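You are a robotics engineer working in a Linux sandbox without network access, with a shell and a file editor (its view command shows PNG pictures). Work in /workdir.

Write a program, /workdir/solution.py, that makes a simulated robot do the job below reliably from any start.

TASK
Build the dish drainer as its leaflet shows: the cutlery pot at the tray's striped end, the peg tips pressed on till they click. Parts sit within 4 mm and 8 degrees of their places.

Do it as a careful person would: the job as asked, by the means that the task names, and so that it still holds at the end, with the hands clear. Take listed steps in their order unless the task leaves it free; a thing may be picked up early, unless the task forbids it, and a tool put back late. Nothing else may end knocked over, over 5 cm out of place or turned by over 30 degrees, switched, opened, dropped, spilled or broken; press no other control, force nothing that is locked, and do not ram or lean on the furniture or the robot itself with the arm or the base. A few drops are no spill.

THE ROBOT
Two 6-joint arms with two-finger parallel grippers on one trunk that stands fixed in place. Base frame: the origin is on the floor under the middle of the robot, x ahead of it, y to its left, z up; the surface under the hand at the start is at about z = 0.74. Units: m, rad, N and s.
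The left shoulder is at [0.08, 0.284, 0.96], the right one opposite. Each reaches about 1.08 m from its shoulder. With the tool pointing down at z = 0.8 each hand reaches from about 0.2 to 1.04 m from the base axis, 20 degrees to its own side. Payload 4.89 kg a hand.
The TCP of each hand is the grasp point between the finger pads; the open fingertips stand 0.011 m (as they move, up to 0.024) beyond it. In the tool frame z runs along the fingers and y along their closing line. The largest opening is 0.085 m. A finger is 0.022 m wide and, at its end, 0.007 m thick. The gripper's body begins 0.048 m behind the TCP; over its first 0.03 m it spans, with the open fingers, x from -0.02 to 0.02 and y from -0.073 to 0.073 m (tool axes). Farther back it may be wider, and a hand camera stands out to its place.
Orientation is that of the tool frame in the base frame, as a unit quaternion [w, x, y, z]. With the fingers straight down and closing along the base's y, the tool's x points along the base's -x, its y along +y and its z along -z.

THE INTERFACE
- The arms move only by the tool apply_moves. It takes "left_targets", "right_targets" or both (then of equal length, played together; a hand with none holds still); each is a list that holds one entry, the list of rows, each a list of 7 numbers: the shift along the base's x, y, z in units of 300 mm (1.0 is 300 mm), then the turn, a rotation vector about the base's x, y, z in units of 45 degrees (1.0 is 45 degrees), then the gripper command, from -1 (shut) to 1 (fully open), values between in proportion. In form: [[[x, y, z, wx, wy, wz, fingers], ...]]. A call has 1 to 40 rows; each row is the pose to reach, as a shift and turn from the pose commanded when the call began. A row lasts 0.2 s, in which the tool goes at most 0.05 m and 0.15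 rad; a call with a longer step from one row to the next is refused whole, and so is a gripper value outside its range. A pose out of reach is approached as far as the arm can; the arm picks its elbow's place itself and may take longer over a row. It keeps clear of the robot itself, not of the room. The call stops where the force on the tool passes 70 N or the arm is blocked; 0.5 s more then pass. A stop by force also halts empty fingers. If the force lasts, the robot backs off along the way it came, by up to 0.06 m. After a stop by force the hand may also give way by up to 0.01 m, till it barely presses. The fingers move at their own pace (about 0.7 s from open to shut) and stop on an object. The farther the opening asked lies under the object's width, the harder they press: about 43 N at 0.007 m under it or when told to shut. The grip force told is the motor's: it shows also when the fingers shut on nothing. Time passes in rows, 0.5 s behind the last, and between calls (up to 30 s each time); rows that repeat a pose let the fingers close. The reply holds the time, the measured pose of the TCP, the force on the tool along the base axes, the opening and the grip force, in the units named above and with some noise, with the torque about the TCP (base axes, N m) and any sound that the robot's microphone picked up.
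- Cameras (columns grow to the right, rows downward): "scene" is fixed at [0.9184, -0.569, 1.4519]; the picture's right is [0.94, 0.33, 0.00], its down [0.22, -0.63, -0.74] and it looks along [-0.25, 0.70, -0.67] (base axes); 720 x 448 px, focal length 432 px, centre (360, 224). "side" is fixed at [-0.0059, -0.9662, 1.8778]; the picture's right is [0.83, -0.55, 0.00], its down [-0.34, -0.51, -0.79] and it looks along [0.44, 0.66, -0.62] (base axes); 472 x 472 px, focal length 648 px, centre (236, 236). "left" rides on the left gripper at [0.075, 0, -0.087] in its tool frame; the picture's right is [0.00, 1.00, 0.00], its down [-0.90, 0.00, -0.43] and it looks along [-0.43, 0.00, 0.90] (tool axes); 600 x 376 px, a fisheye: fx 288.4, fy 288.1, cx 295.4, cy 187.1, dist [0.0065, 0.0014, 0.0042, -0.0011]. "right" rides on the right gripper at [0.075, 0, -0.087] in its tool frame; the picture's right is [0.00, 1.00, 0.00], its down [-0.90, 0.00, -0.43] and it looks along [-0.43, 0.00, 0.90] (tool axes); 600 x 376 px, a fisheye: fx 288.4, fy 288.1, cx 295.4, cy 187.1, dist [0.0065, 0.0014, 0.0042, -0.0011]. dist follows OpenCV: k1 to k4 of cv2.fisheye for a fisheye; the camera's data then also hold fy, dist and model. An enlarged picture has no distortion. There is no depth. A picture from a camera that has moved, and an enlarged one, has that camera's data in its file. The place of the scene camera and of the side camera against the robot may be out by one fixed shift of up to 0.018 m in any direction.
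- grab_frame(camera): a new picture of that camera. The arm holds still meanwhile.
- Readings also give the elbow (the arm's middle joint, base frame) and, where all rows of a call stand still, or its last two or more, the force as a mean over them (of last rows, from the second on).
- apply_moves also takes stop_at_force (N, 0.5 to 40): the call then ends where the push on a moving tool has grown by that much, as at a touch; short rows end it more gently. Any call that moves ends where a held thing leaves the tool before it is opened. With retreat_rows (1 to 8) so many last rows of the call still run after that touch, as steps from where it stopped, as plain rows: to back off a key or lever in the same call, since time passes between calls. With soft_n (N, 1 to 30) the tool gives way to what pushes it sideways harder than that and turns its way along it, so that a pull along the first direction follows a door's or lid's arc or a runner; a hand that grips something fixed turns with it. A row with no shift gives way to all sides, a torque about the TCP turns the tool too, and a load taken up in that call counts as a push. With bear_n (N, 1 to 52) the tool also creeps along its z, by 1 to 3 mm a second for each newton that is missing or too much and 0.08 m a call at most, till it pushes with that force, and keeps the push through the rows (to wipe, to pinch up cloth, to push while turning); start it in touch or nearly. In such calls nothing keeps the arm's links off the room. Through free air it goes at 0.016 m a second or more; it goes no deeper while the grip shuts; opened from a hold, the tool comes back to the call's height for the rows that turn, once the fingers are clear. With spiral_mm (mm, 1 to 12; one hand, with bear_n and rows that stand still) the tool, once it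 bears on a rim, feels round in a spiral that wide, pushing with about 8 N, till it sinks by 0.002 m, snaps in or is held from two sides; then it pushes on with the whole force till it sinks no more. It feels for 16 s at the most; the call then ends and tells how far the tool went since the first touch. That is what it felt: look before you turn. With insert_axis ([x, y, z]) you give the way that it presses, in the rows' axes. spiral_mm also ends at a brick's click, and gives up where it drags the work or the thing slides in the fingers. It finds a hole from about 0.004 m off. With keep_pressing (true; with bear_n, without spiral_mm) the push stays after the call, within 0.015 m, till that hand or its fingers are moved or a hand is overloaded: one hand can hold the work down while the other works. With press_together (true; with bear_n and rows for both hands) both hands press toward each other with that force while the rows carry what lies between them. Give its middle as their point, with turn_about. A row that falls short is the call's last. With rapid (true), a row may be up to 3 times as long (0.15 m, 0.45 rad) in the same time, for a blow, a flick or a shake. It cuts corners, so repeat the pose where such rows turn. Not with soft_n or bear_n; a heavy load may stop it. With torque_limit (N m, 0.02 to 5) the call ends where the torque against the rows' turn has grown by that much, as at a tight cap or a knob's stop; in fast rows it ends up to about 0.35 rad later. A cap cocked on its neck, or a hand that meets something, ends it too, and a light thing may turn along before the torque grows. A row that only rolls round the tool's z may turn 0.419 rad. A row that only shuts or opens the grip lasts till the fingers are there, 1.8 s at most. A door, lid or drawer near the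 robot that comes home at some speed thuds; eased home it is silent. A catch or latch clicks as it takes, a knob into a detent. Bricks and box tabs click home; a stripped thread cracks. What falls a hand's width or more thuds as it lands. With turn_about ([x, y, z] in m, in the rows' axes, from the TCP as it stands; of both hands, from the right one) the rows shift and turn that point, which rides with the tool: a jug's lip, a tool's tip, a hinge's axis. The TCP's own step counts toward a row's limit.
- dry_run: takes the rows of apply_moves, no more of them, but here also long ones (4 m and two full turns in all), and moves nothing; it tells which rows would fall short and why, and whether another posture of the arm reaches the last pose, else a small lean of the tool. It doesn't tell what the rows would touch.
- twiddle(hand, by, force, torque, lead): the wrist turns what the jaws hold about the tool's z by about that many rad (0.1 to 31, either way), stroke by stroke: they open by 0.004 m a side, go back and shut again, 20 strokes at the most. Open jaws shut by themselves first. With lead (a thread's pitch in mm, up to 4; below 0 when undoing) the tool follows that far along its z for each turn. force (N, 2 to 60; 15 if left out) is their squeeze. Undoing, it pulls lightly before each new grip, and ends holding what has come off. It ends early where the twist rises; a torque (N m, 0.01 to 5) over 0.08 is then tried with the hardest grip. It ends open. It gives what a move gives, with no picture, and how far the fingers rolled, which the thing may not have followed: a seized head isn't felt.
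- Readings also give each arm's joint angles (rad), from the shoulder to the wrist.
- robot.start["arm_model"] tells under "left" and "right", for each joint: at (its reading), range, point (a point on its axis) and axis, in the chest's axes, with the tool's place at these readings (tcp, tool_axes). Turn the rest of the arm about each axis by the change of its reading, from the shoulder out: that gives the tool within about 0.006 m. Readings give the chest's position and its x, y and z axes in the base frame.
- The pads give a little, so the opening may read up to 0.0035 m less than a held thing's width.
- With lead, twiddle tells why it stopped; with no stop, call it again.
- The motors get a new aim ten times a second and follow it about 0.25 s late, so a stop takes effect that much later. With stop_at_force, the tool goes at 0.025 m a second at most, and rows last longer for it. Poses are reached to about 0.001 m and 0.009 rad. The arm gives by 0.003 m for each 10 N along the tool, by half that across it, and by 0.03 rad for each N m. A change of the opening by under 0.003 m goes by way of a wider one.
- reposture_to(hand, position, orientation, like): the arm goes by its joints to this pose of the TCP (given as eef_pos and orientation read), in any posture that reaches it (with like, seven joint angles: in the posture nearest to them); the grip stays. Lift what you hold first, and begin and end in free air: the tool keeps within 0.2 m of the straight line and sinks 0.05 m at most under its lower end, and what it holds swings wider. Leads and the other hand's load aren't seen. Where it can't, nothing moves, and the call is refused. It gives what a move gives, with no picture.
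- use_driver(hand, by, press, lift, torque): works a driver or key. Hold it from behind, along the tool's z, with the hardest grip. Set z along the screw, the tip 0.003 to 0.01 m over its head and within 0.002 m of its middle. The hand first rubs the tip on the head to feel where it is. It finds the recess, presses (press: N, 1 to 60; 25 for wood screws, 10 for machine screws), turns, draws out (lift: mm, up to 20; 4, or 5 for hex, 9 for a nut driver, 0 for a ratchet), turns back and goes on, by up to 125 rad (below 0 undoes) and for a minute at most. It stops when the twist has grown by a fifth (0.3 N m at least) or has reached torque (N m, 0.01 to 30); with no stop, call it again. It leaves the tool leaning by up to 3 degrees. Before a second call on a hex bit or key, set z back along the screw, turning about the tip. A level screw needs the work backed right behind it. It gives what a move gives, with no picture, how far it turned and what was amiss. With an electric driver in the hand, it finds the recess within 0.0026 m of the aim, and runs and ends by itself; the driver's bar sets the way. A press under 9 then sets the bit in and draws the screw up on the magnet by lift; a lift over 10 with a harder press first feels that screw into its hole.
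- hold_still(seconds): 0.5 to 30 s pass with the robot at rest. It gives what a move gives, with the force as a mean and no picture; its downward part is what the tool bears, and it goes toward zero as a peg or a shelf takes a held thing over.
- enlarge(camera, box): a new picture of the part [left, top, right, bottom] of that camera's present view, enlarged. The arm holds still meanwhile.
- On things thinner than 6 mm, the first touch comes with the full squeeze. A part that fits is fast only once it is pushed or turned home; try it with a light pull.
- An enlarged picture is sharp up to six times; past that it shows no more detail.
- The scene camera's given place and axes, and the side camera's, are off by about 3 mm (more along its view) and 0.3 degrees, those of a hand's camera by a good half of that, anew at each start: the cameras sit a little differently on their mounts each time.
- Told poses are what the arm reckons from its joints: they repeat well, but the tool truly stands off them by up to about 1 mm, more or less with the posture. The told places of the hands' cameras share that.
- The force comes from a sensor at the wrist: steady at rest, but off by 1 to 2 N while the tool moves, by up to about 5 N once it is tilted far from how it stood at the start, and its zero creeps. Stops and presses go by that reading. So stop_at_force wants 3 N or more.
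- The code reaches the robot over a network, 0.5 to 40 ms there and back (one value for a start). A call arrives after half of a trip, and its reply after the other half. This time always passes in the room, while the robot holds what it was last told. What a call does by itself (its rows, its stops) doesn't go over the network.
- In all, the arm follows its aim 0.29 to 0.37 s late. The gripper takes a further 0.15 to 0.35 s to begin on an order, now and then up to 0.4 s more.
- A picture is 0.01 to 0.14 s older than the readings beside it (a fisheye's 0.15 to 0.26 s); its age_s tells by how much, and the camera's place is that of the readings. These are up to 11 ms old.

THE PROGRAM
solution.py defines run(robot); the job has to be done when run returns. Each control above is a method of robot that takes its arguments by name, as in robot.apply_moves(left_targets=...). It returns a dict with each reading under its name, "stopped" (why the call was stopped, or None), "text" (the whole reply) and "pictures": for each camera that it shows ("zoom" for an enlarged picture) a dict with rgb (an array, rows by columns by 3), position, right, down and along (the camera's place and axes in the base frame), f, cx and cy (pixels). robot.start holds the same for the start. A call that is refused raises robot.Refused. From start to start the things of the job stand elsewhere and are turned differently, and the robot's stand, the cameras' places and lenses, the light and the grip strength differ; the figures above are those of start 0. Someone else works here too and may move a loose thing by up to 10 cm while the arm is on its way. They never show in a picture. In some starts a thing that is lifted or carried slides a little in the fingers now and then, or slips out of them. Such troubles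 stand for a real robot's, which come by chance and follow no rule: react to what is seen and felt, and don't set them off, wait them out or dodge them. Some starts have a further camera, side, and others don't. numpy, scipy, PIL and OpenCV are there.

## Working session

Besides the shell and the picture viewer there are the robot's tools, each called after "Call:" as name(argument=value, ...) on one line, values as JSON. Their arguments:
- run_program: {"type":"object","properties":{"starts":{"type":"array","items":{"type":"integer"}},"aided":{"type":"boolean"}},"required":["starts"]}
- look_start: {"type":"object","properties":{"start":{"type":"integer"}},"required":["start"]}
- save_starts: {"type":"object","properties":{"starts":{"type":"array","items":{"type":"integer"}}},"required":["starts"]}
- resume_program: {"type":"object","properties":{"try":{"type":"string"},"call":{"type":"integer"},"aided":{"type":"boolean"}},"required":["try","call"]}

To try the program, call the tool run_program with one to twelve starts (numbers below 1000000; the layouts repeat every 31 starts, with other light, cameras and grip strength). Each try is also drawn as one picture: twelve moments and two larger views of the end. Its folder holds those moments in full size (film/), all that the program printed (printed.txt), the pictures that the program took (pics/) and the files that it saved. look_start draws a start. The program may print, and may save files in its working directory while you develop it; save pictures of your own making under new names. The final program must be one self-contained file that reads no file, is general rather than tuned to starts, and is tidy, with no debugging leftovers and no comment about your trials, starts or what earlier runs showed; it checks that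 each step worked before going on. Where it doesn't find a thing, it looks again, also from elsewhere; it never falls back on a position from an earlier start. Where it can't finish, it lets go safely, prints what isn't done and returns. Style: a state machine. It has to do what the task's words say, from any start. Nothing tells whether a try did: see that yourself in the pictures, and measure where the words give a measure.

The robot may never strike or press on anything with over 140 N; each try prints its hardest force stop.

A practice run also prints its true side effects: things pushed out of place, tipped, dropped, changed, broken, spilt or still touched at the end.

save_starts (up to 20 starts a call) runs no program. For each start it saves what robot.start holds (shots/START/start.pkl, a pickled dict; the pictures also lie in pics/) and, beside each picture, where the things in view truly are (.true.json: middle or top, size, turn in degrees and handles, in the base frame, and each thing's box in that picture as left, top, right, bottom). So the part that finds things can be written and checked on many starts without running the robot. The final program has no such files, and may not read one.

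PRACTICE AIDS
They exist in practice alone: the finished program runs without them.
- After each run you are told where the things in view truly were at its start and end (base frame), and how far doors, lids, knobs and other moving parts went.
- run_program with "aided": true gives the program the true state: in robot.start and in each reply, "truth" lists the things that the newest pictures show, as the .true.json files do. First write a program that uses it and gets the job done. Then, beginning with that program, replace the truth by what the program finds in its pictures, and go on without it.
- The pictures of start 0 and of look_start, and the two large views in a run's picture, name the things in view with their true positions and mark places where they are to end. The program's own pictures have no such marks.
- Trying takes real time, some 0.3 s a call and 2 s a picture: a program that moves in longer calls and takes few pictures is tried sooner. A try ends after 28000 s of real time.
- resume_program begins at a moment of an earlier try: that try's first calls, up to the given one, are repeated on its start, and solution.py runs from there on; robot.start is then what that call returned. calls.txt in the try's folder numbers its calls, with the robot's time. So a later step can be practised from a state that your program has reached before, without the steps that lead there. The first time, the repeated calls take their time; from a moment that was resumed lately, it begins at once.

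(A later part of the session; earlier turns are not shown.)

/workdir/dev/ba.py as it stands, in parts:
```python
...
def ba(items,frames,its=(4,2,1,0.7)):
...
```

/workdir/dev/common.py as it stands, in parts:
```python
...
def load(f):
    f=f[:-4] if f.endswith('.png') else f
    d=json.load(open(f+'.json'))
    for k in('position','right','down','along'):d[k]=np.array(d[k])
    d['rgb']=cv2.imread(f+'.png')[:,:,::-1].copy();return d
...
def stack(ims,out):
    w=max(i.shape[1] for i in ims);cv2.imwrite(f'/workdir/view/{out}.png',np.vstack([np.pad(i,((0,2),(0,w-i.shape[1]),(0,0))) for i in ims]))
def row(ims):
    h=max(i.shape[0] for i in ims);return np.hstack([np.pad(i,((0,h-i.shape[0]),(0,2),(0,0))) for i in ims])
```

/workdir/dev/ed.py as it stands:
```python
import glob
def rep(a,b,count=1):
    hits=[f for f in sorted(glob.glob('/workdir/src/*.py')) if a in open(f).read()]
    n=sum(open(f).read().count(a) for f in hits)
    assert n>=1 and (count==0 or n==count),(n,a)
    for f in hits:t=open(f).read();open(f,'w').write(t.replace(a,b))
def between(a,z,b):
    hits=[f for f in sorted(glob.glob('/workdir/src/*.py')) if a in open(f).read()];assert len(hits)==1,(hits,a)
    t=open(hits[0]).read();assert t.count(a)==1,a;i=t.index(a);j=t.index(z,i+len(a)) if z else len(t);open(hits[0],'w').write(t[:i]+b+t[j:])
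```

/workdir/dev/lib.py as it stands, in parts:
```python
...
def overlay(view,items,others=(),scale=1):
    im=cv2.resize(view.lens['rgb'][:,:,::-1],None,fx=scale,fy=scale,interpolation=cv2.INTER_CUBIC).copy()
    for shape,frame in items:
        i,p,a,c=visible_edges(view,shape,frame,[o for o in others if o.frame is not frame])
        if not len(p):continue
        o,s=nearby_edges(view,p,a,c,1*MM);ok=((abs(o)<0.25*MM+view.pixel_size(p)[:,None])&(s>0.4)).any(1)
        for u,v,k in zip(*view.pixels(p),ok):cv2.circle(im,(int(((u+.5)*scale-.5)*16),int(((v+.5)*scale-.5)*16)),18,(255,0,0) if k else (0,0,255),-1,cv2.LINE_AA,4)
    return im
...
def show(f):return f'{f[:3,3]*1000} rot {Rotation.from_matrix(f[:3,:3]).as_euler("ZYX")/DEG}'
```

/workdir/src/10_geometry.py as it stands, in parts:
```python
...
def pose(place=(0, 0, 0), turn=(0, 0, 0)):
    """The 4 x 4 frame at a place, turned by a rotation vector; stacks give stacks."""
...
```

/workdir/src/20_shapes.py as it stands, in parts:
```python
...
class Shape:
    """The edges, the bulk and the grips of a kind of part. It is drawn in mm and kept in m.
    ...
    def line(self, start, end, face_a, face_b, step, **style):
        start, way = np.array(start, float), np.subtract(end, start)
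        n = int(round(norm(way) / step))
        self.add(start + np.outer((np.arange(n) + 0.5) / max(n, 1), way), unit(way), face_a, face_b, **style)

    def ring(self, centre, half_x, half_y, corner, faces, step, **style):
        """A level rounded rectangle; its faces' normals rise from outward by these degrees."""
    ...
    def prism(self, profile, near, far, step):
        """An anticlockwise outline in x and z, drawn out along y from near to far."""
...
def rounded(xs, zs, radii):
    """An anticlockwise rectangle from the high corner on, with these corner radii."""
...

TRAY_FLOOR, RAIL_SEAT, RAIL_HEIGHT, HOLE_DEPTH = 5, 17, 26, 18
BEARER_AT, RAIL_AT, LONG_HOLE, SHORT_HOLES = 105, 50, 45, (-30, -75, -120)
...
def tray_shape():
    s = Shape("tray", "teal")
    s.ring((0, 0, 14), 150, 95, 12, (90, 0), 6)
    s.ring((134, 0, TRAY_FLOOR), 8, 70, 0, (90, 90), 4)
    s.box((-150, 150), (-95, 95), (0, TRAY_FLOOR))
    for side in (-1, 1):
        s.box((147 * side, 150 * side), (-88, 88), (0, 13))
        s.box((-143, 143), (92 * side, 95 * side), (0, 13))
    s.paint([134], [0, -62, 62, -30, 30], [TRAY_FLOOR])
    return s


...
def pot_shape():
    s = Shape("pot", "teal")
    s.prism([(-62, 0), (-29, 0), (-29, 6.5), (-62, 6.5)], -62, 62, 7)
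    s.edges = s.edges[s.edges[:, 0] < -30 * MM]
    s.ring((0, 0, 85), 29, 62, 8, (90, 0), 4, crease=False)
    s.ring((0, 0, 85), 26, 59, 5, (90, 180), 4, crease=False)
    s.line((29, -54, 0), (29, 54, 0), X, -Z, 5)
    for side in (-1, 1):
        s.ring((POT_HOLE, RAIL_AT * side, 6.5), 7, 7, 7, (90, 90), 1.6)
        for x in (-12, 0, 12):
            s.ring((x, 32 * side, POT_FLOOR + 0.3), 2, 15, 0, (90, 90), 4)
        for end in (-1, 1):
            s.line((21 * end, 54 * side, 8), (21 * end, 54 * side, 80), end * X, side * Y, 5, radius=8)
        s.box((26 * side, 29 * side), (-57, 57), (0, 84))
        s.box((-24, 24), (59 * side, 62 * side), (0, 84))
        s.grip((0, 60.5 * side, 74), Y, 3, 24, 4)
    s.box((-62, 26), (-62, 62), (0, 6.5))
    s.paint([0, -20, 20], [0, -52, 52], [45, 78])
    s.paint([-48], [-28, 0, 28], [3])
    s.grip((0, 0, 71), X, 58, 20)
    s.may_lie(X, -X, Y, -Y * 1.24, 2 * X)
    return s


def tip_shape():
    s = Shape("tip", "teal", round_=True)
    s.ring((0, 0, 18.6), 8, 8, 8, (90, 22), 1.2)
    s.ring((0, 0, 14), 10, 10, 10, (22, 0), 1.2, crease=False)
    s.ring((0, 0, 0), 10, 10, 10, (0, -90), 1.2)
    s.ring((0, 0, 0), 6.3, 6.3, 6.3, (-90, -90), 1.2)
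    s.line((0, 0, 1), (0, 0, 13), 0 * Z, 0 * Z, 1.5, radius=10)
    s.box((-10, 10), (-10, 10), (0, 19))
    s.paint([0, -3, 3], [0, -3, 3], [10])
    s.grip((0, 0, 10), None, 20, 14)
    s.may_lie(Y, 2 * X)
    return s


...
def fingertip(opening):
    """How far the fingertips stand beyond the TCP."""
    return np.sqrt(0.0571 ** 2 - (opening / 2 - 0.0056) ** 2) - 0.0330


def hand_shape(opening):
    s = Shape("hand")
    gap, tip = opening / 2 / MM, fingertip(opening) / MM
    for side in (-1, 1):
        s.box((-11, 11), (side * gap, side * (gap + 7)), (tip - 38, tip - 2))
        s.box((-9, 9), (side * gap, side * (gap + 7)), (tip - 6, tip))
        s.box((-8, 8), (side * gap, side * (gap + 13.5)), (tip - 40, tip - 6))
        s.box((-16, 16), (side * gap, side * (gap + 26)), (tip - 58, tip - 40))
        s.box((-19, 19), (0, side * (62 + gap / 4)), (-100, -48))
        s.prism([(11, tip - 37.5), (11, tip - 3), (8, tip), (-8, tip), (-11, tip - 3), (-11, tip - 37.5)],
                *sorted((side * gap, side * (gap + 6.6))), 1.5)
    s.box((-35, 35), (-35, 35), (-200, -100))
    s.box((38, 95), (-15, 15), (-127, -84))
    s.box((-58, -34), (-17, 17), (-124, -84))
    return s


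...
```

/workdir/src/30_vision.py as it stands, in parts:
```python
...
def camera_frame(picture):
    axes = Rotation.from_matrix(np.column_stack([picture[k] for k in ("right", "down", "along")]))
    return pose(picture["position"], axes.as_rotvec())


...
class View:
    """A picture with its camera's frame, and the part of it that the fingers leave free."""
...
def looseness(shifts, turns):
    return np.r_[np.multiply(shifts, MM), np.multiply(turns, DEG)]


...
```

View /workdir/start0/pics/000_scene.png

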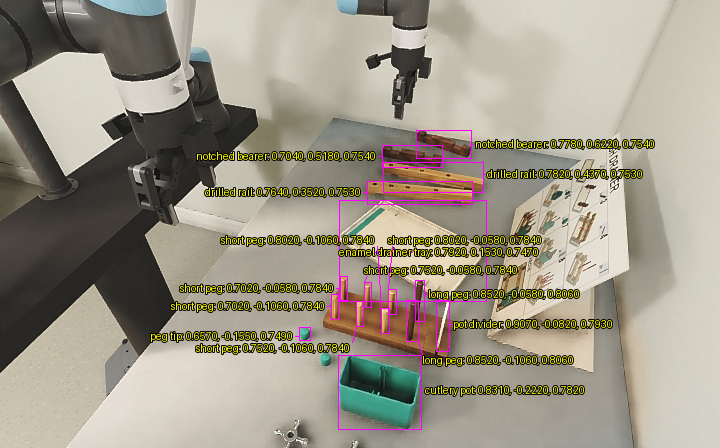

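View /workdir/view/layouts.png

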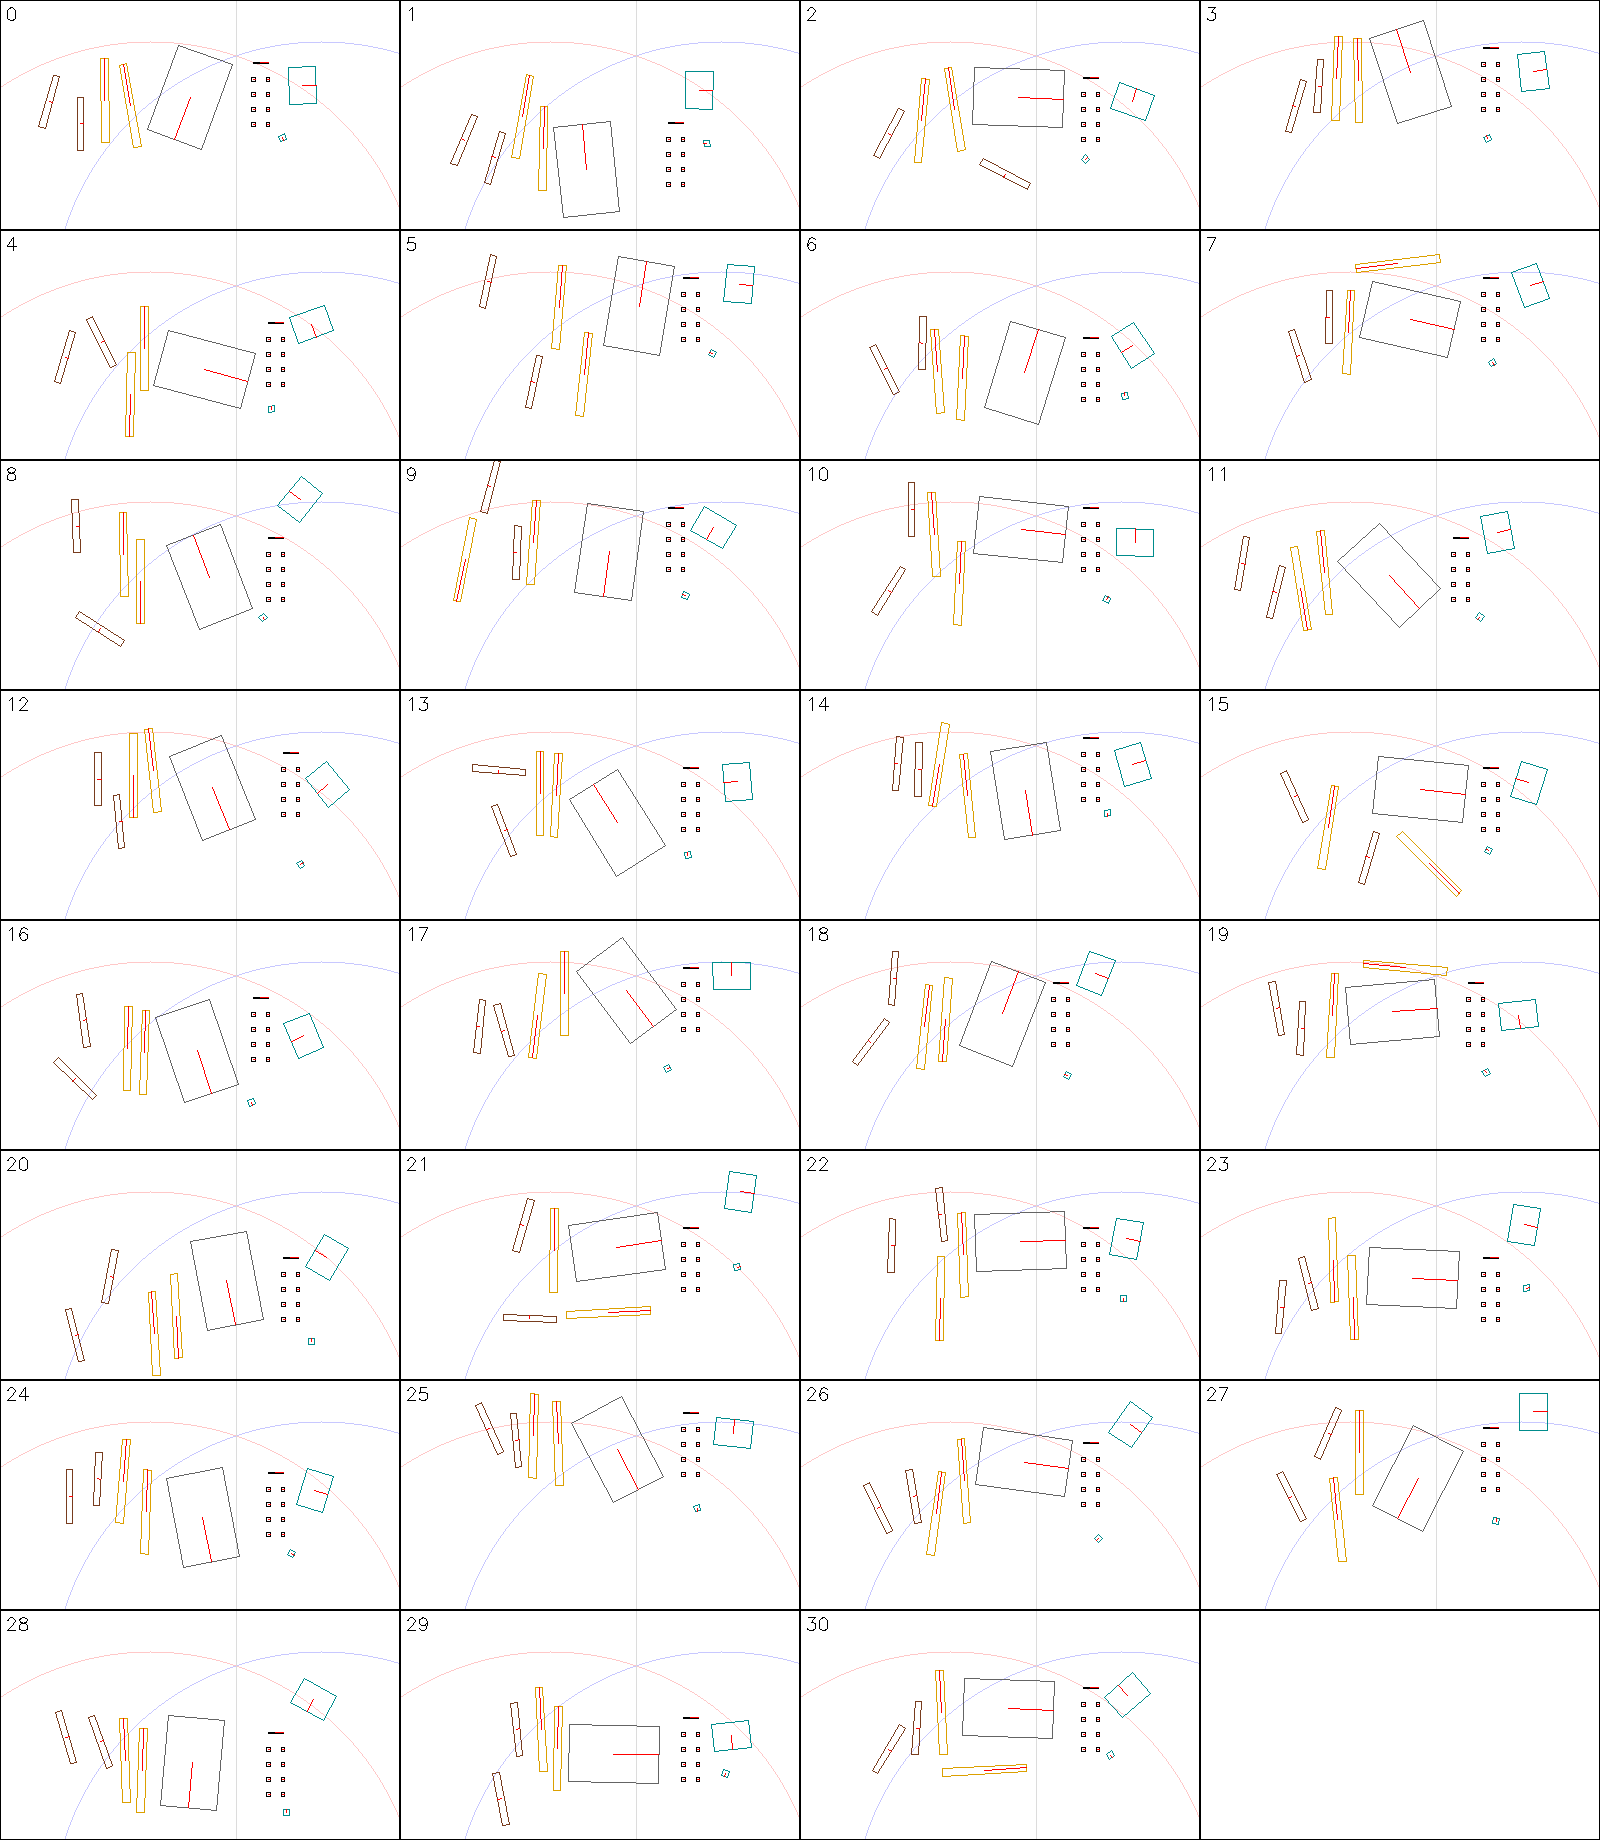

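```bash
cd /workdir && cat dev/common.py dev/ba.py dev/kin0.py dev/mont.py solution.py; ls view runs runs/*; ls shots/0 shots/0/pics
```

```text
import json,glob,pickle,sys,cv2,os
import numpy as np
sys.path.insert(0,'/workdir/dev')
from base0 import proj
from layouts import truth
def load(f):
    f=f[:-4] if f.endswith('.png') else f
    d=json.load(open(f+'.json'))
    for k in('position','right','down','along'):d[k]=np.array(d[k])
    d['rgb']=cv2.imread(f+'.png')[:,:,::-1].copy();return d
def ortho(pic,c,yaw,z,hx,hy,res):
    xs=np.arange(-hx,hx+res/2,res);ys=np.arange(hy,-hy-res/2,-res);X,Y=np.meshgrid(xs,ys)
    P=np.c_[c[0]+X.ravel()*np.cos(yaw)-Y.ravel()*np.sin(yaw),c[1]+X.ravel()*np.sin(yaw)+Y.ravel()*np.cos(yaw),np.full(X.size,z)]
    uv=proj(pic,P).astype(np.float32).reshape(*X.shape,2)-0.5
    return cv2.remap(pic['rgb'],uv[...,0],uv[...,1],cv2.INTER_CUBIC)[:,:,::-1].copy()
def ticks(im,hx,hy,res,step,lab):
    for k in range(-200,201):
        v=k*step
        if abs(v)<=hx:
            u=int(round((v+hx)/res));cv2.line(im,(u,0),(u,8 if k%lab else 16),(0,0,255))
            if k%lab==0:cv2.putText(im,str(int(round(v*1000))),(u-10,28),0,0.35,(0,0,255))
        if abs(v)<=hy:
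            u=int(round((hy-v)/res));cv2.line(im,(0,u),(8 if k%lab else 16,u),(0,0,255))
            if k%lab==0:cv2.putText(im,str(int(round(v*1000))),(18,u+4),0,0.35,(0,0,255))
    return im
def plane(pic,o,ex,ey,hx,hy,res):
    xs=np.arange(-hx,hx+res/2,res);ys=np.arange(hy,-hy-res/2,-res);X,Y=np.meshgrid(xs,ys)
    P=np.array(o)+X.reshape(-1,1)*np.array(ex)+Y.reshape(-1,1)*np.array(ey)
    uv=proj(pic,P).astype(np.float32).reshape(*X.shape,2)-0.5
    return cv2.remap(pic['rgb'],uv[...,0],uv[...,1],cv2.INTER_CUBIC)[:,:,::-1].copy()
def stack(ims,out):
    w=max(i.shape[1] for i in ims);cv2.imwrite(f'/workdir/view/{out}.png',np.vstack([np.pad(i,((0,2),(0,w-i.shape[1]),(0,0))) for i in ims]))
def row(ims):
    h=max(i.shape[0] for i in ims);return np.hstack([np.pad(i,((0,h-i.shape[0]),(0,2),(0,0))) for i in ims])
import sys;sys.path.insert(0,'/workdir/dev')
from lib import *
from scipy.optimize import least_squares
def ba(items,frames,its=(4,2,1,0.7)):
    # items: (key,shape,pic)
    C=np.eye(4);keys=list(frames)
    for reach in its:
        M=[]
        for k,s,p in items:
            v=View(p,camera_frame(p)@C);r=fit([v],s,frames[k],ON_TABLE*[1,1,3,2,2,1],reaches=(reach*MM,min(reach,1.5)*MM,0.7*MM))
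            i,q,n,o,w=resid(v,s,r.frame,reach=0.7*MM);ok=(w>0.5)&(abs(o)<0.8*MM)
            rel=inv(v.frame)@r.frame;nc=rotate(rel,n[ok]);M.append((k,camera_frame(p),q[ok],nc,(nc*apply(rel,q[ok])).sum(1)+o[ok]))
        def un(x):return C@pose(x[:3],x[3:6]),{k:frames[k]@pose(x[6+4*j:9+4*j],x[9+4*j]*Z) for j,k in enumerate(keys)}
        def f(x):
            c,F=un(x);return np.concatenate([((apply(inv(T@c)@F[k],q)*n).sum(1)-d)*1000 for k,T,q,n,d in M]+[x[:3]*300])
        r=least_squares(f,np.zeros(6+4*len(keys)),loss='soft_l1',f_scale=0.1,x_scale=1e-3);C,frames=un(r.x)
    print('C',show(C),'med',np.median(abs(r.fun)).round(3),{k:show(v) for k,v in frames.items()})
    return C,frames
if __name__=='__main__':
  out={}
  for s in(6,16):
    log=pickle.load(open(f'runs/006_start{s}/cal.pkl','rb'));T={t['name']:t for t in truth(s)}
    F=lambda n:pose((*T[n]['centre'][:2],0.74),T[n]['yaw']*DEG*Z)
    out[s,'right']=ba([('pot',POT,l[2]) for l in log if l[1]=='pot']+[('tip',TIP,l[2]) for l in log if l[1]=='tip'],dict(pot=F('cutlery pot')@pose((0.0165,0,0)),tip=F('peg tip')))
    out[s,'left']=ba([('tray',TRAY,l[2]) for l in log if l[1]=='tray'],dict(tray=F('enamel drainer tray')))
    for h in('left','right'):
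        A=[];E=[]
        for l in log:
            if l[0]!=h:continue
            q=l[3]['_orientation'];tool=pose(l[3]['_eef_pos'],Rotation.from_quat([*q[1:],q[0]]).as_rotvec());m=inv(tool)@camera_frame(l[2]);A.append(m)
            cmd=np.eye(4);cmd[:3,:3]=l[5];cmd[:3,3]=l[4];E.append(inv(cmd)@camera_frame(l[2]))
        for n,B in(('read',A),('cmd',E)):
            d=np.array([np.r_[(b@inv(B[0]))[:3,3],turn_between(B[0],b)]*1000 for b in B]);print(s,h,n,'mount',np.mean(B,0)[:3,3]*1000,'std',d.std(0))
        C,Fr=out[s,h];print('   corrected',show(np.mean(A,0)@C))
        k,sh=('pot',POT) if h=='right' else ('tray',TRAY)
        print('   per view',*[(fit([View(l[2],camera_frame(l[2])@C)],sh,Fr[k],ON_TABLE,reaches=(MM,MM)).frame-Fr[k])[:3,3]*1000 for l in log if l[1]==k])
  pickle.dump(out,open('dev/ba.pkl','wb'))
import numpy as np,pickle
from scipy.spatial.transform import Rotation as Rot
from scipy.optimize import least_squares
def fk(m,q):
    R=np.eye(3);t=np.zeros(3);pts=[]
    for i in range(7):
        p=np.array(m['point'][i]);pts.append(R@p+t)
        a=np.array(m['axis'][i])
        if not a.any():continue
        Ri=Rot.from_rotvec(a/np.linalg.norm(a)*(q[i]-m['at'][i])).as_matrix()
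        t=t+R@(p-Ri@p);R=R@Ri
    return R@np.array(m['tcp'])+t+[0,0,0.96],R@np.array(m['tool_axes']).T,np.array(pts)+[0,0,0.96]
def ik(m,p,R,q0):
    def f(q):
        a,b,_=fk(m,q);return np.r_[a-p,0.3*Rot.from_matrix(b@R.T).as_rotvec(),q[2]]
    r=least_squares(f,q0);return r.x,np.linalg.norm(r.fun)
import sys,cv2,numpy as np,os
# usage: mont.py out cols height files...   (suffix :r rotates by 180)
out,cols,h=sys.argv[1],int(sys.argv[2]),int(sys.argv[3]);ims=[]
for f in sys.argv[4:]:
    r=f.endswith(':r');f=f[:-2] if r else f
    im=cv2.imread(f)
    if r:im=im[::-1,::-1].copy()
    im=cv2.resize(im,(int(im.shape[1]*h/im.shape[0]),h),interpolation=cv2.INTER_AREA if h<im.shape[0] else cv2.INTER_CUBIC)
    cv2.putText(im,os.path.basename(f)[:-4],(3,14),0,0.45,(255,0,255),1);ims.append(im)
w=max(i.shape[1] for i in ims);ims=[np.pad(i,((0,2),(0,w+2-i.shape[1]),(0,0))) for i in ims]
while len(ims)%cols:ims.append(np.zeros_like(ims[0]))
cv2.imwrite('/workdir/view/'+out+'.png',np.vstack([np.hstack(ims[i:i+cols]) for i in range(0,len(ims),cols)]))
import numpy as np, cv2, pickle, time
from scipy.spatial.transform import Rotation as Rot
def down(yaw):
    return Rot.from_euler('z',yaw)*Rot.from_quat([0,1,0,0])
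class Arm:
    def __init__(s,robot,name):
        s.r=robot;s.n=name;st=robot.start
        s.p=np.array(st[name+'_eef_pos']);q=st[name+'_orientation'];s.R=Rot.from_quat([*q[1:],q[0]]);s.g=st[name+'_grip_width']/0.085*2-1;s.g=min(1,s.g);s.last=st
    def go(s,p=None,R=None,w=None,step=0.045,extra=0,**kw):
        p=s.p if p is None else np.array(p,float);R=s.R if R is None else R
        if w is not None:s.g=float(np.clip(w/0.085*2-1,-1,1))
        d=p-s.p;rv=(R*s.R.inv()).as_rotvec()
        n=max(1,int(np.ceil(max(np.linalg.norm(d)/step,np.linalg.norm(rv)/0.14))))
        rows=[[*(d*min(i,n)/n/0.3),*(rv*min(i,n)/n/(np.pi/4)),s.g] for i in range(1,n+1+extra)]
        o=s.r.apply_moves(**{s.n+'_targets':[[[float(x) for x in r] for r in rows]]},**kw)
        s.p=p;s.R=R;s.last=o
        if o['stopped']:
            print('STOP',o['stopped']);s.p=np.array(o[s.n+'_eef_pos']);q=o[s.n+'_orientation'];s.R=Rot.from_quat([*q[1:],q[0]])
        return o
def proj(pic,P):
    d=np.atleast_2d(P)-pic['position'];x=d@pic['right'];y=d@pic['down'];z=d@pic['along']
    if 'dist' in pic:
        r=np.hypot(x,y)+1e-12;t=np.arctan2(r,z);k=pic['dist'];td=t*(1+k[0]*t**2+k[1]*t**4+k[2]*t**6+k[3]*t**8)
        return np.c_[pic['cx']+pic['f']*td*x/r,pic['cy']+pic['fy']*td*y/r]
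    return np.c_[pic['cx']+pic['f']*x/z,pic['cy']+pic['f']*y/z]
def zoom(robot,cam,pic,P,h):
    u,v=proj(pic,P)[0]
    return robot.enlarge(camera=cam,box=[int(max(0,u-h)),int(max(0,v-h)),int(min(600,u+h)),int(min(376,v+h))])['pictures']['zoom']
def run(robot):
    L=Arm(robot,'left');R=Arm(robot,'right');log=[]
    T={}
    for t in robot.start['truth']:T.setdefault(t['name'],[]).append(t)
    def snap(A,tag,box):
        p=robot.enlarge(camera=A.n,box=box)['pictures']['zoom']
        log.append((A.n,tag,p,{k:A.last[A.n+k] for k in('_eef_pos','_orientation','_grip_width')},A.p,A.R.as_matrix()))
    def look(A,tag,P,yaw,z,box,tilt=0,back=0.0):
        yaw=np.radians(yaw)
        A.go(np.array([P[0],P[1],z])-back*np.array([np.cos(yaw),np.sin(yaw),0]),down(yaw)*Rot.from_euler('y',-tilt),extra=5)
        snap(A,tag,box)
    L.go([0.45,0.28,1.0]);R.go([0.5,-0.35,1.0])
    for A in(L,R):
        for w,box in((0.085,[150,170,440,340]),(0.06,[175,170,415,340]),(0.035,[215,180,375,340]),(0.012,[235,195,355,315]),(0.085,[150,170,440,340])):
            A.go(w=w,extra=7);snap(A,'fingers',box)
    pot=T['cutlery pot'][0]['centre'];blk=np.array(T['pot divider'][0]['centre'])-[0.105,0,0];tray=T['enamel drainer tray'][0]['centre'];tip=T['peg tip'][0]['centre']
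    for yaw,tilt,back in((0,0,-0.04),(-70,0,-0.04),(-140,0,-0.04),(-50,0.3,0.02),(60,0,-0.04),(130,0,-0.04),(20,0.3,0.02)):
        look(R,'pot',pot,yaw,0.92,[180,30,410,250],tilt,back)
    for yaw,tilt,back in((0,0,0.0),(-90,0.3,0.05),(0,0.4,0.1),(90,0.2,0.03),(150,0,0)):
        look(R,'block',blk,yaw,0.95,[150,30,440,300],tilt,back)
    R.go(R=down(0))
    for yaw,tilt,back in((0,0,-0.07),(-60,0,0.02)):
        look(R,'tip',tip,yaw,0.9,[240,30,350,240],tilt,back)
    R.go([0.5,-0.35,1.0],down(0))
    for yaw,tilt,back,z in((0,0,-0.04,0.93),(-90,0,-0.04,0.9),(-170,0,-0.04,0.93),(-50,0.3,0.04,0.9),(70,0,-0.04,0.9),(70,0.5,0.12,0.82)):
        look(L,'tray',tray,yaw,z,[110,0,480,330],tilt,back)
    L.go([0.45,0.28,1.0],down(0))
    pickle.dump(log,open('cal.pkl','wb'))
runs:
003_start2
004_start2
005_start2
006_start16
006_start6

runs/003_start2:
calls.txt
film
film.png
pics
printed.txt
solution.py

runs/004_start2:
calls.txt
film
film.png
pics
printed.txt
solution.py

runs/005_start2:
calls.txt
film
film.png
pics
printed.txt
solution.py

runs/006_start16:
cal.pkl
calls.txt
film
film.png
pics
printed.txt
solution.py

runs/006_start6:
cal.pkl
calls.txt
film
film.png
pics
printed.txt
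solution.py

view:
a.png
b.png
layouts.png
sc0.png
sc1.png
shots/0:
pics
start.pkl

shots/0/pics:
000_left.json
000_left.png
000_left.true.json
000_right.json
000_right.png
000_right.true.json
000_scene.json
000_scene.png
000_scene.true.json
000_side.json
000_side.png
000_side.true.json
```

```bash
cd /workdir && cat > /tmp/e.py <<'EOF'
import sys;sys.path.insert(0,'/workdir/dev')
from ed import *
rep("TRAY_FLOOR, RAIL_SEAT, RAIL_HEIGHT, HOLE_DEPTH = 5, 17, 26, 18","TRAY_FLOOR, RAIL_SEAT, RAIL_HEIGHT, HOLE_DEPTH = 4, 16, 26, 18")
rep("s.ring((0, 0, 14), 150, 95, 12, (90, 0), 6)","s.ring((0, 0, 14), 150, 95, 12, (90, 0), 6, crease=False)")
rep("s.ring((134, 0, TRAY_FLOOR), 8","s.ring((134, 0, TRAY_FLOOR + 0.3), 8")
rep("(-29, 6.5), (-62, 6.5)","(-29, POT_FLOOR), (-62, POT_FLOOR)")
rep("RAIL_AT * side, 6.5)","RAIL_AT * side, POT_FLOOR)")
rep("(-62, 62), (0, 6.5))","(-62, 62), (0, POT_FLOOR))")
rep("s.ring((0, 0, 0), 10, 10, 10, (0, -90), 1.2)","s.ring((0, 0, 1), 10, 10, 10, (0, -90), 1.2)")
rep("- 0.0330","- 0.0336")
rep("""[(11, tip - 37.5), (11, tip - 3), (8, tip), (-8, tip), (-11, tip - 3), (-11, tip - 37.5)],
                *sorted""","""rounded((-11, 11), (tip - 37.4, tip), (4, 4, 0, 0)), *sorted""")
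EOF
python /tmp/e.py && python dev/ba.py 2>&1 | grep -E "^C|corrected" && cat > /tmp/t.py <<'EOF'
import sys;sys.path.insert(0,'/workdir/dev')
from lib import *
BA=pickle.load(open('dev/ba.pkl','rb'));ims=[]
for s in(6,16):
    log=pickle.load(open(f'runs/006_start{s}/cal.pkl','rb'))
    for h in('left','right'):
        C=BA[s,h][0];r_=[]
        for l in log:
            if l[0]!=h or l[1]!='fingers':continue
            q=l[3]['_orientation'];tool=pose(l[3]['_eef_pos'],Rotation.from_quat([*q[1:],q[0]]).as_rotvec());w=l[3]['_grip_width']
            v=View(l[2],inv(tool)@camera_frame(l[2])@C);sh=hand_shape(w)
            r=fit([v],sh,np.eye(4),looseness((2,2,2),(.01,.01,.01)),about=np.zeros(3),reaches=(3*MM,1.5*MM,MM,.7*MM))
            print(s,h,w,show(r.frame),round(r.share,2),r.seen)
            r_.append(overlay(v,[(sh,r.frame)])[150:450])
        ims.append(row(r_[:3]))
stack(ims,'a')
EOF
python /tmp/t.py
```

```text
C [-0.84 -0.05  0.87] rot [ 0.56 -0.07 -0.09] med 0.087 {'pot': '[ 724.44 -307.93  739.55] rot [122.95   0.     0.  ]', 'tip': '[ 564.08 -294.82  741.34] rot [12.44  0.    0.  ]'}
C [ 0.78  0.04 -2.37] rot [ 0.02 -0.04  0.17] med 0.127 {'tray': '[640.51  35.56 740.5 ] rot [-16.75   0.     0.  ]'}
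   corrected [ 75.87   0.17 -89.79] rot [ 89.96   0.01 -25.27]
   corrected [ 74.42  -0.71 -87.23] rot [ 90.46   0.21 -25.55]
C [ 1.78 -0.11 -2.06] rot [-0.06  0.14 -0.22] med 0.084 {'pot': '[ 724.93 -210.72  740.33] rot [113.02   0.     0.  ]', 'tip': '[509.82 -52.67 740.94] rot [-157.89    0.      0.  ]'}
C [-0.28  0.9  -2.03] rot [-0.08  0.15  0.24] med 0.126 {'tray': '[678.87 129.28 740.89] rot [-160.75    0.      0.  ]'}
   corrected [ 75.59  -0.34 -89.95] rot [ 89.88   0.09 -25.28]
   corrected [ 75.85   1.49 -89.8 ] rot [ 89.88   0.11 -25.73]
6 left 0.0853 [0. 0. 0.] rot [0. 0. 0.] 0.0 0
6 left 0.0605 [0. 0. 0.] rot [0. 0. 0.] 0.0 0
6 left 0.0354 [0. 0. 0.] rot [0. 0. 0.] 0.0 0
6 left 0.0122 [0. 0. 0.] rot [0. 0. 0.] 0.0 0
6 left 0.0847 [0. 0. 0.] rot [0. 0. 0.] 0.0 0
6 right 0.0853 [0. 0. 0.] rot [0. 0. 0.] 0.0 0
6 right 0.0605 [0. 0. 0.] rot [0. 0. 0.] 0.0 0
6 right 0.0354 [0. 0. 0.] rot [0. 0. 0.] 0.0 0
6 right 0.0122 [0. 0. 0.] rot [0. 0. 0.] 0.0 0
6 right 0.0853 [0. 0. 0.] rot [0. 0. 0.] 0.0 0
16 left 0.0851 [0. 0. 0.] rot [0. 0. 0.] 0.0 0
16 left 0.0605 [0. 0. 0.] rot [0. 0. 0.] 0.0 0
16 left 0.0352 [0. 0. 0.] rot [0. 0. 0.] 0.0 0
16 left 0.0125 [0. 0. 0.] rot [0. 0. 0.] 0.0 0
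16 left 0.0848 [0. 0. 0.] rot [0. 0. 0.] 0.0 0
16 right 0.0851 [0. 0. 0.] rot [0. 0. 0.] 0.0 0
16 right 0.0605 [0. 0. 0.] rot [0. 0. 0.] 0.0 0
16 right 0.0352 [0. 0. 0.] rot [0. 0. 0.] 0.0 0
16 right 0.0122 [0. 0. 0.] rot [0. 0. 0.] 0.0 0
16 right 0.0851 [0. 0. 0.] rot [0. 0. 0.] 0.0 0
```

View /workdir/view/a.png

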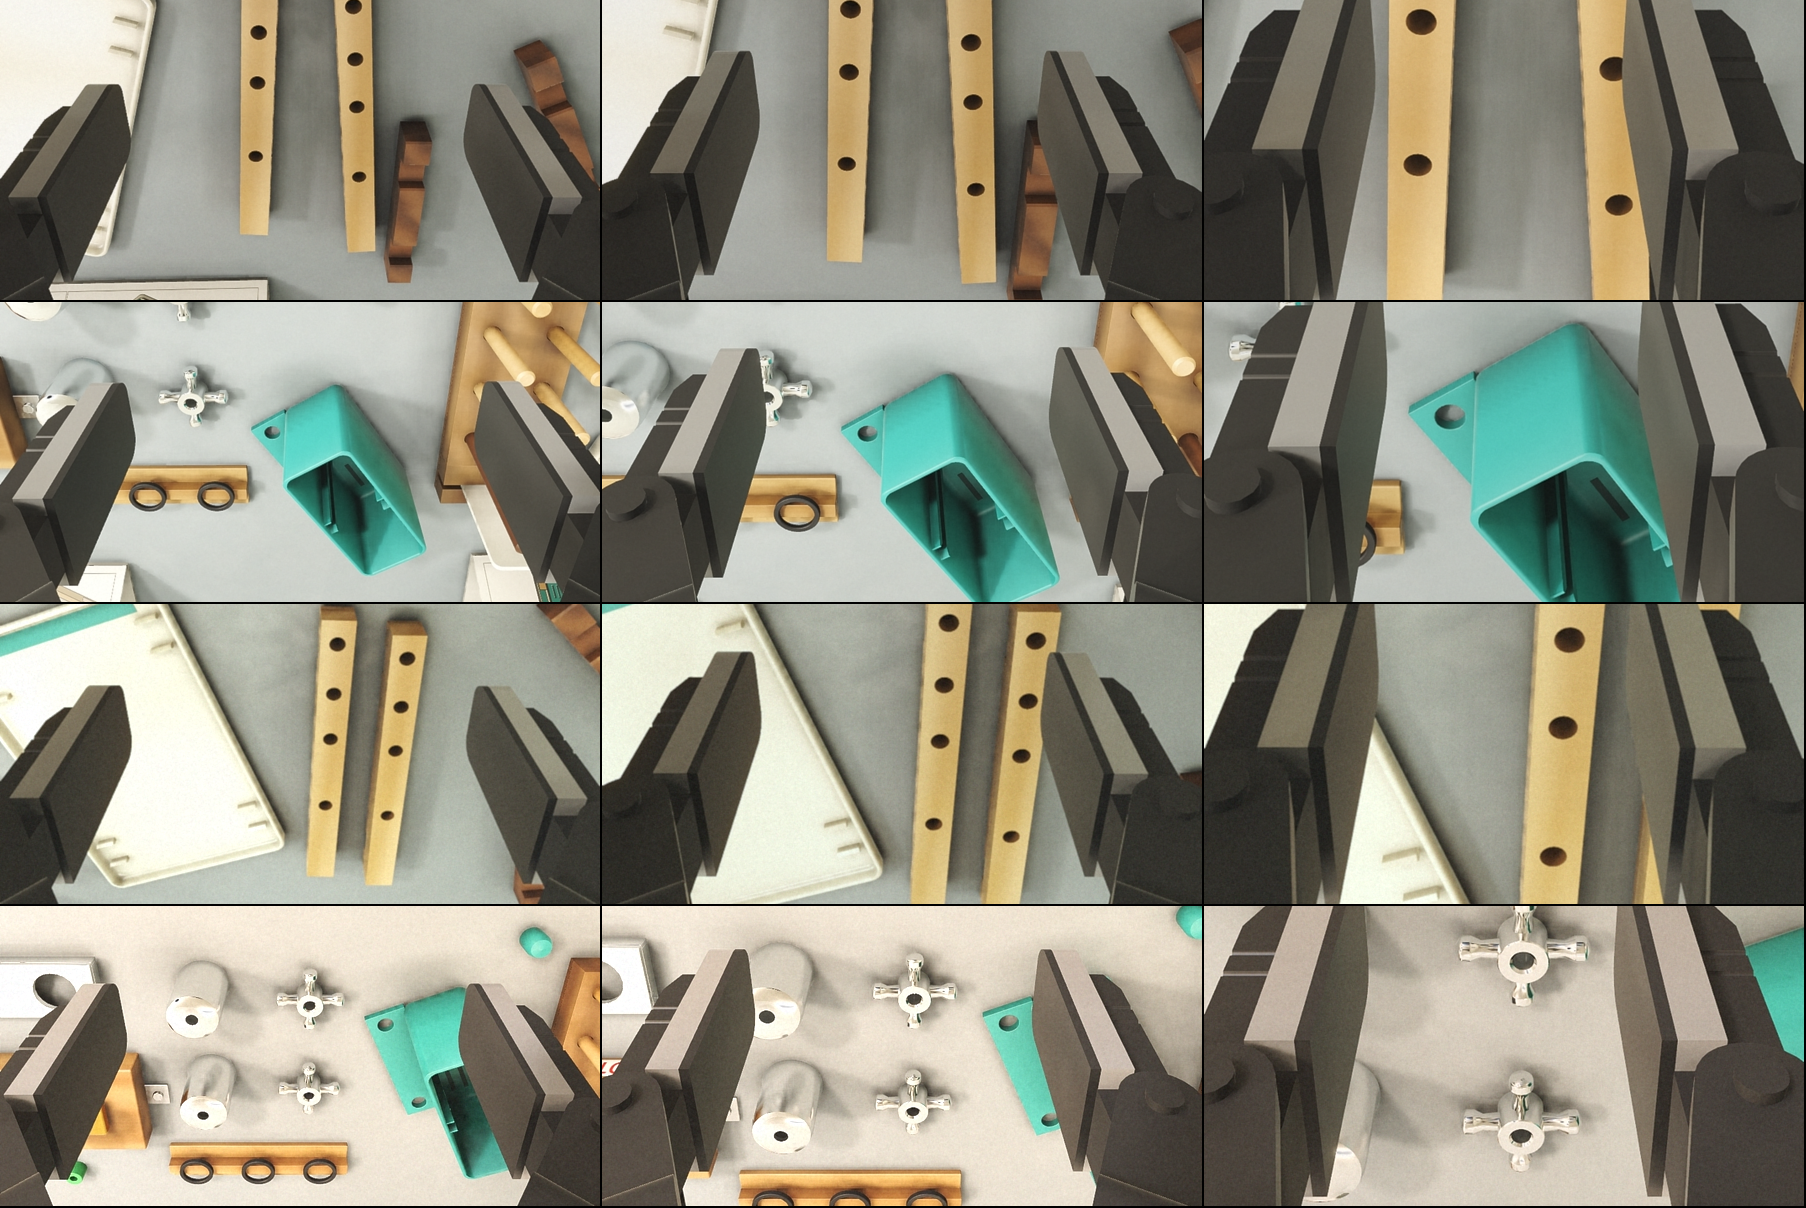

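```bash
cd /workdir && cat > /tmp/e.py <<'EOF'
import sys;sys.path.insert(0,'/workdir/dev')
from ed import *
between("        s.prism(rounded((-11, 11), (tip - 37.4","    s.box((-35, 35)","")
rep("def hand_shape(opening):",'''def pads_shape(opening):
    s = Shape("finger pads")
    gap, tip = opening / 2 / MM, fingertip(opening) / MM
    half = [(11, tip - 37.4), (11, tip - 3.9), (9.67, tip - 1.33), (7.1, tip)]
    for side in (-1, 1):
        s.prism(half + [(-x, z) for x, z in half[::-1]], *sorted((side * gap, side * (gap + 6.6))), 1.5)
        s.line((11, side * (gap + 1.57), tip - 37), (11, side * (gap + 1.57), tip - 4), X, X, 1.5)
        s.box((-11, 11), (side * gap, side * (gap + 6.6)), (tip - 37.4, tip - 2))
    return s


def hand_shape(opening):''')
EOF
python /tmp/e.py && cat > /tmp/t.py <<'EOF'
import sys;sys.path.insert(0,'/workdir/dev')
from lib import *
BA=pickle.load(open('dev/ba.pkl','rb'));ims=[]
for s in(6,16):
    log=pickle.load(open(f'runs/006_start{s}/cal.pkl','rb'))
    for h in('left','right'):
        C=BA[s,h][0];r_=[]
        for l in log:
            if l[0]!=h or l[1]!='fingers':continue
            q=l[3]['_orientation'];tool=pose(l[3]['_eef_pos'],Rotation.from_quat([*q[1:],q[0]]).as_rotvec());w=l[3]['_grip_width']
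            v=View(l[2],inv(tool)@camera_frame(l[2])@C);sh=pads_shape(w)
            r=fit([v],sh,np.eye(4),looseness((2,2,2),(.001,.001,.001)),about=np.zeros(3),reaches=(3*MM,1.5*MM,MM,.7*MM))
            v0=View(l[2],inv(tool)@camera_frame(l[2]))
            r0=fit([v0],sh,np.eye(4),looseness((6,6,6),(1,1,1)),about=v0.eye,reaches=(3*MM,1.5*MM,MM,.7*MM))
            C2=inv(v0.frame)@inv(r0.frame)@v0.frame
            print(s,h,w,r.frame[:3,3]*1000,round(r.share,2),r.seen,'| C from pads',show(C2),round(r0.share,2))
            r_.append(overlay(v,[(sh,r.frame)])[150:450])
        print('   BA C',show(C))
        ims.append(row(r_[:3]))
stack(ims[:2],'a')
EOF
python /tmp/t.py
```

```text
6 left 0.0853 [-0.48 -1.13 -0.29] 0.84 328 | C from pads [ 2.18 -0.65 -2.27] rot [ 0.05 -0.15  0.08] 0.84
6 left 0.0605 [-0.61 -1.17 -0.16] 0.88 328 | C from pads [ 2.17 -0.88 -2.42] rot [ 0.02 -0.14  0.01] 0.88
6 left 0.0354 [-0.44 -1.17 -0.4 ] 0.87 324 | C from pads [ 2.29 -0.84 -2.14] rot [ 0.07 -0.19  0.01] 0.87
6 left 0.0122 [ 0.2  -1.17 -1.24] 0.83 299 | C from pads [ 2.17 -0.09 -1.08] rot [ 0.04 -0.15  0.27] 0.83
6 left 0.0847 [-0.26 -1.14 -0.53] 0.84 328 | C from pads [ 2.28 -0.41 -2.  ] rot [ 0.11 -0.17  0.16] 0.84
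   BA C [ 0.78  0.04 -2.37] rot [ 0.02 -0.04  0.17]
6 right 0.0853 [-0.41  0.05  0.52] 0.88 323 | C from pads [-1.46 -0.22  0.27] rot [ 0.27  0.09 -0.09] 0.88
6 right 0.0605 [-0.58  0.1   0.64] 0.8 328 | C from pads [-1.53 -0.53  0.13] rot [ 0.26  0.12 -0.2 ] 0.79
6 right 0.0354 [-0.51  0.16  0.45] 0.86 324 | C from pads [-1.56 -0.6   0.32] rot [ 0.23  0.13 -0.23] 0.86
6 right 0.0122 [-0.09  0.19 -0.15] 0.85 301 | C from pads [-1.45 -0.07  1.02] rot [ 0.26  0.07 -0.03] 0.85
6 right 0.0853 [-0.4   0.05  0.5 ] 0.89 323 | C from pads [-1.45 -0.22  0.3 ] rot [ 0.27  0.08 -0.09] 0.89
   BA C [-0.84 -0.05  0.87] rot [ 0.56 -0.07 -0.09]
16 left 0.0851 [ 0.55 -0.53 -0.9 ] 0.85 328 | C from pads [ 0.33  1.18 -1.03] rot [-0.13  0.09  0.34] 0.85
16 left 0.0605 [ 0.23 -0.53 -0.51] 0.89 328 | C from pads [ 0.24  0.78 -1.45] rot [-0.16  0.13  0.18] 0.89
16 left 0.0352 [ 0.64 -0.53 -1.07] 0.86 324 | C from pads [ 0.3   1.12 -0.79] rot [-0.11  0.11  0.29] 0.86
16 left 0.0125 [-0.03 -0.52 -0.26] 0.88 320 | C from pads [ 0.35  0.1  -1.82] rot [-0.13  0.08 -0.09] 0.88
16 left 0.0848 [ 0.5  -0.53 -0.8 ] 0.85 328 | C from pads [ 0.3   1.13 -1.13] rot [-0.13  0.1   0.31] 0.86
   BA C [-0.28  0.9  -2.03] rot [-0.08  0.15  0.24]
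16 right 0.0851 [ 0.1  -0.34 -0.06] 0.87 328 | C from pads [ 2.21  0.33 -2.06] rot [ 0.    0.12 -0.01] 0.86
16 right 0.0605 [-0.26 -0.36  0.35] 0.81 328 | C from pads [ 0.58  1.46 -0.41] rot [-0.23  0.49  0.42] 0.57
16 right 0.0352 [ 0.1  -0.35 -0.17] 0.85 324 | C from pads [-1.9   5.59  6.89] rot [-0.65  1.27  1.92] 0.46
16 right 0.0122 [ 0.11 -0.36 -0.21] 0.87 283 | C from pads [ 2.15  0.16 -1.8 ] rot [-0.02  0.13 -0.09] 0.87
16 right 0.0851 [ 0.17 -0.32 -0.18] 0.87 328 | C from pads [ 2.17  0.3  -1.91] rot [-0.02  0.12 -0.03] 0.88
   BA C [ 1.78 -0.11 -2.06] rot [-0.06  0.14 -0.22]
```

```bash
cd /workdir && python dev/ba.py 2>&1 | grep -E "mount" ; python - <<'EOF'
import pickle
l=pickle.load(open('runs/006_start6/cal.pkl','rb'))
print(l[12][3]);print({k:v for k,v in l[12][2].items() if k!='rgb'})
s=pickle.load(open('shots/0/start.pkl','rb'));print(s.keys())
EOF
head -c 1500 runs/005_start2/printed.txt; python dev/mont.py a 3 376 shots/{0,3,7,9,19,25}/pics/000_left.png
```

```text
6 left read mount [ 74.88  -0.61 -87.63] std [0.29 0.53 0.18 1.03 0.75 0.39]
6 left cmd mount [ 75.1   -0.7  -87.74] std [0.41 0.69 0.13 1.34 0.88 1.03]
6 right read mount [ 74.75   0.14 -88.03] std [0.44 0.41 0.21 1.02 0.98 0.83]
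6 right cmd mount [ 74.67  -0.03 -87.91] std [0.49 0.44 0.27 1.27 1.44 1.93]
16 left read mount [ 75.52  -0.06 -87.73] std [0.4  0.41 0.18 0.84 0.19 0.63]
16 left cmd mount [ 75.48   0.04 -87.44] std [0.46 0.48 0.3  1.17 1.59 1.32]
16 right read mount [ 74.87  -0.28 -87.99] std [0.42 0.28 0.16 0.63 1.1  0.67]
16 right cmd mount [ 75.04  -0.46 -88.01] std [0.56 0.39 0.22 1.65 1.99 1.51]
{'_eef_pos': [0.702, -0.3476, 0.9195], '_orientation': [0.002, 0.939, 0.343, 0.001], '_grip_width': 0.0853}
{'position': array([ 0.7601, -0.2989,  1.0077]), 'right': array([ 0.6447, -0.7644,  0.0027]), 'down': array([-0.6907, -0.581 ,  0.4306]), 'along': array([-0.3276, -0.2795, -0.9026]), 'f': 637.7, 'cx': 300.9, 'cy': 430.3, 'age_s': 0.233}
dict_keys(['stopped', 'text', 'time', 'left_eef_pos', 'left_orientation', 'left_ft_force', 'left_moment', 'left_grip_width', 'left_gripper_force', 'left_joint angles', 'left_elbow', 'right_eef_pos', 'right_orientation', 'right_ft_force', 'right_moment', 'right_grip_width', 'right_gripper_force', 'right_joint angles', 'right_elbow', 'chest position', 'chest axes', 'pictures', 'arm_model'])
[0.4997, -0.2002, 0.8] 0.0851 0.1
[0.4997, -0.2001, 0.8] 0.0851 0.1
[0.4997, -0.2001, 0.8] 0.0352 0.0
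[0.4997, -0.2001, 0.8] 0.0123 0.1
[0.4997, -0.2001, 0.8] 0.0 21.4
STOP stopped in row 7 (left hand): the force on the tool changed by as much as was asked; the commanded pose now lies on the row's line, as far along as the tool got
time: 54.3
left_eef_pos: [0.6974, 0.0614, 0.7685]
left_orientation: [0.001, 0.72, 0.694, -0.001]
left_ft_force: [0.7, -0.4, 0.5]
left_moment: [0.06, 0.12, 0.0]
left_grip_width: 0.0253
left_gripper_force: 0.0
left_joint angles: [0.328, 0.815, 0.0, 1.417, 2.232, 1.571, -1.281]
left_elbow: [0.351, 0.3139, 1.2509]
right_eef_pos: [0.4998, -0.3002, 0.9999]
right_orientation: [0.003, 0.0, 1.0, 0.0]
right_ft_force: [0.1, -0.1, -0.1]
right_moment: [0.01, -0.01, 0.01]
right_grip_width: 0.0851
right_gripper_force: 0.1
right_joint angles: [-0.031, -0.072, 0.0, 2.014, 1.948, 1.571, -0.033]
right_elbow: [0.03, -0.4118, 1.384]
left joints allow a turn about the tool's z of: [1.745, -4.189]
chest position: [-0.0003, -0.0, 0.9599]
chest axes: [[1.0, 0.0, 0.0], [0.0, 1.0, 0.0], [0.0, 0.0, 1.0]]
stopped in row 7 (left hand): the force on the tool changed by as much as was asked; the commanded pose now lies on the row's line, as far along as the tool got
time: 58.1
left_eef_pos: [0.6979, 0.0614, 0.7718]
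left_orientation: [0.001, 0.719, 0.695, 0.0]
left_ft_force: [1.2, -0.2, 0.0]
left_mean force: [1.01, -0.23, -0.28]
left_moment: [0.08, 0.04, 0.11]
left_grip_width: 0.0
```

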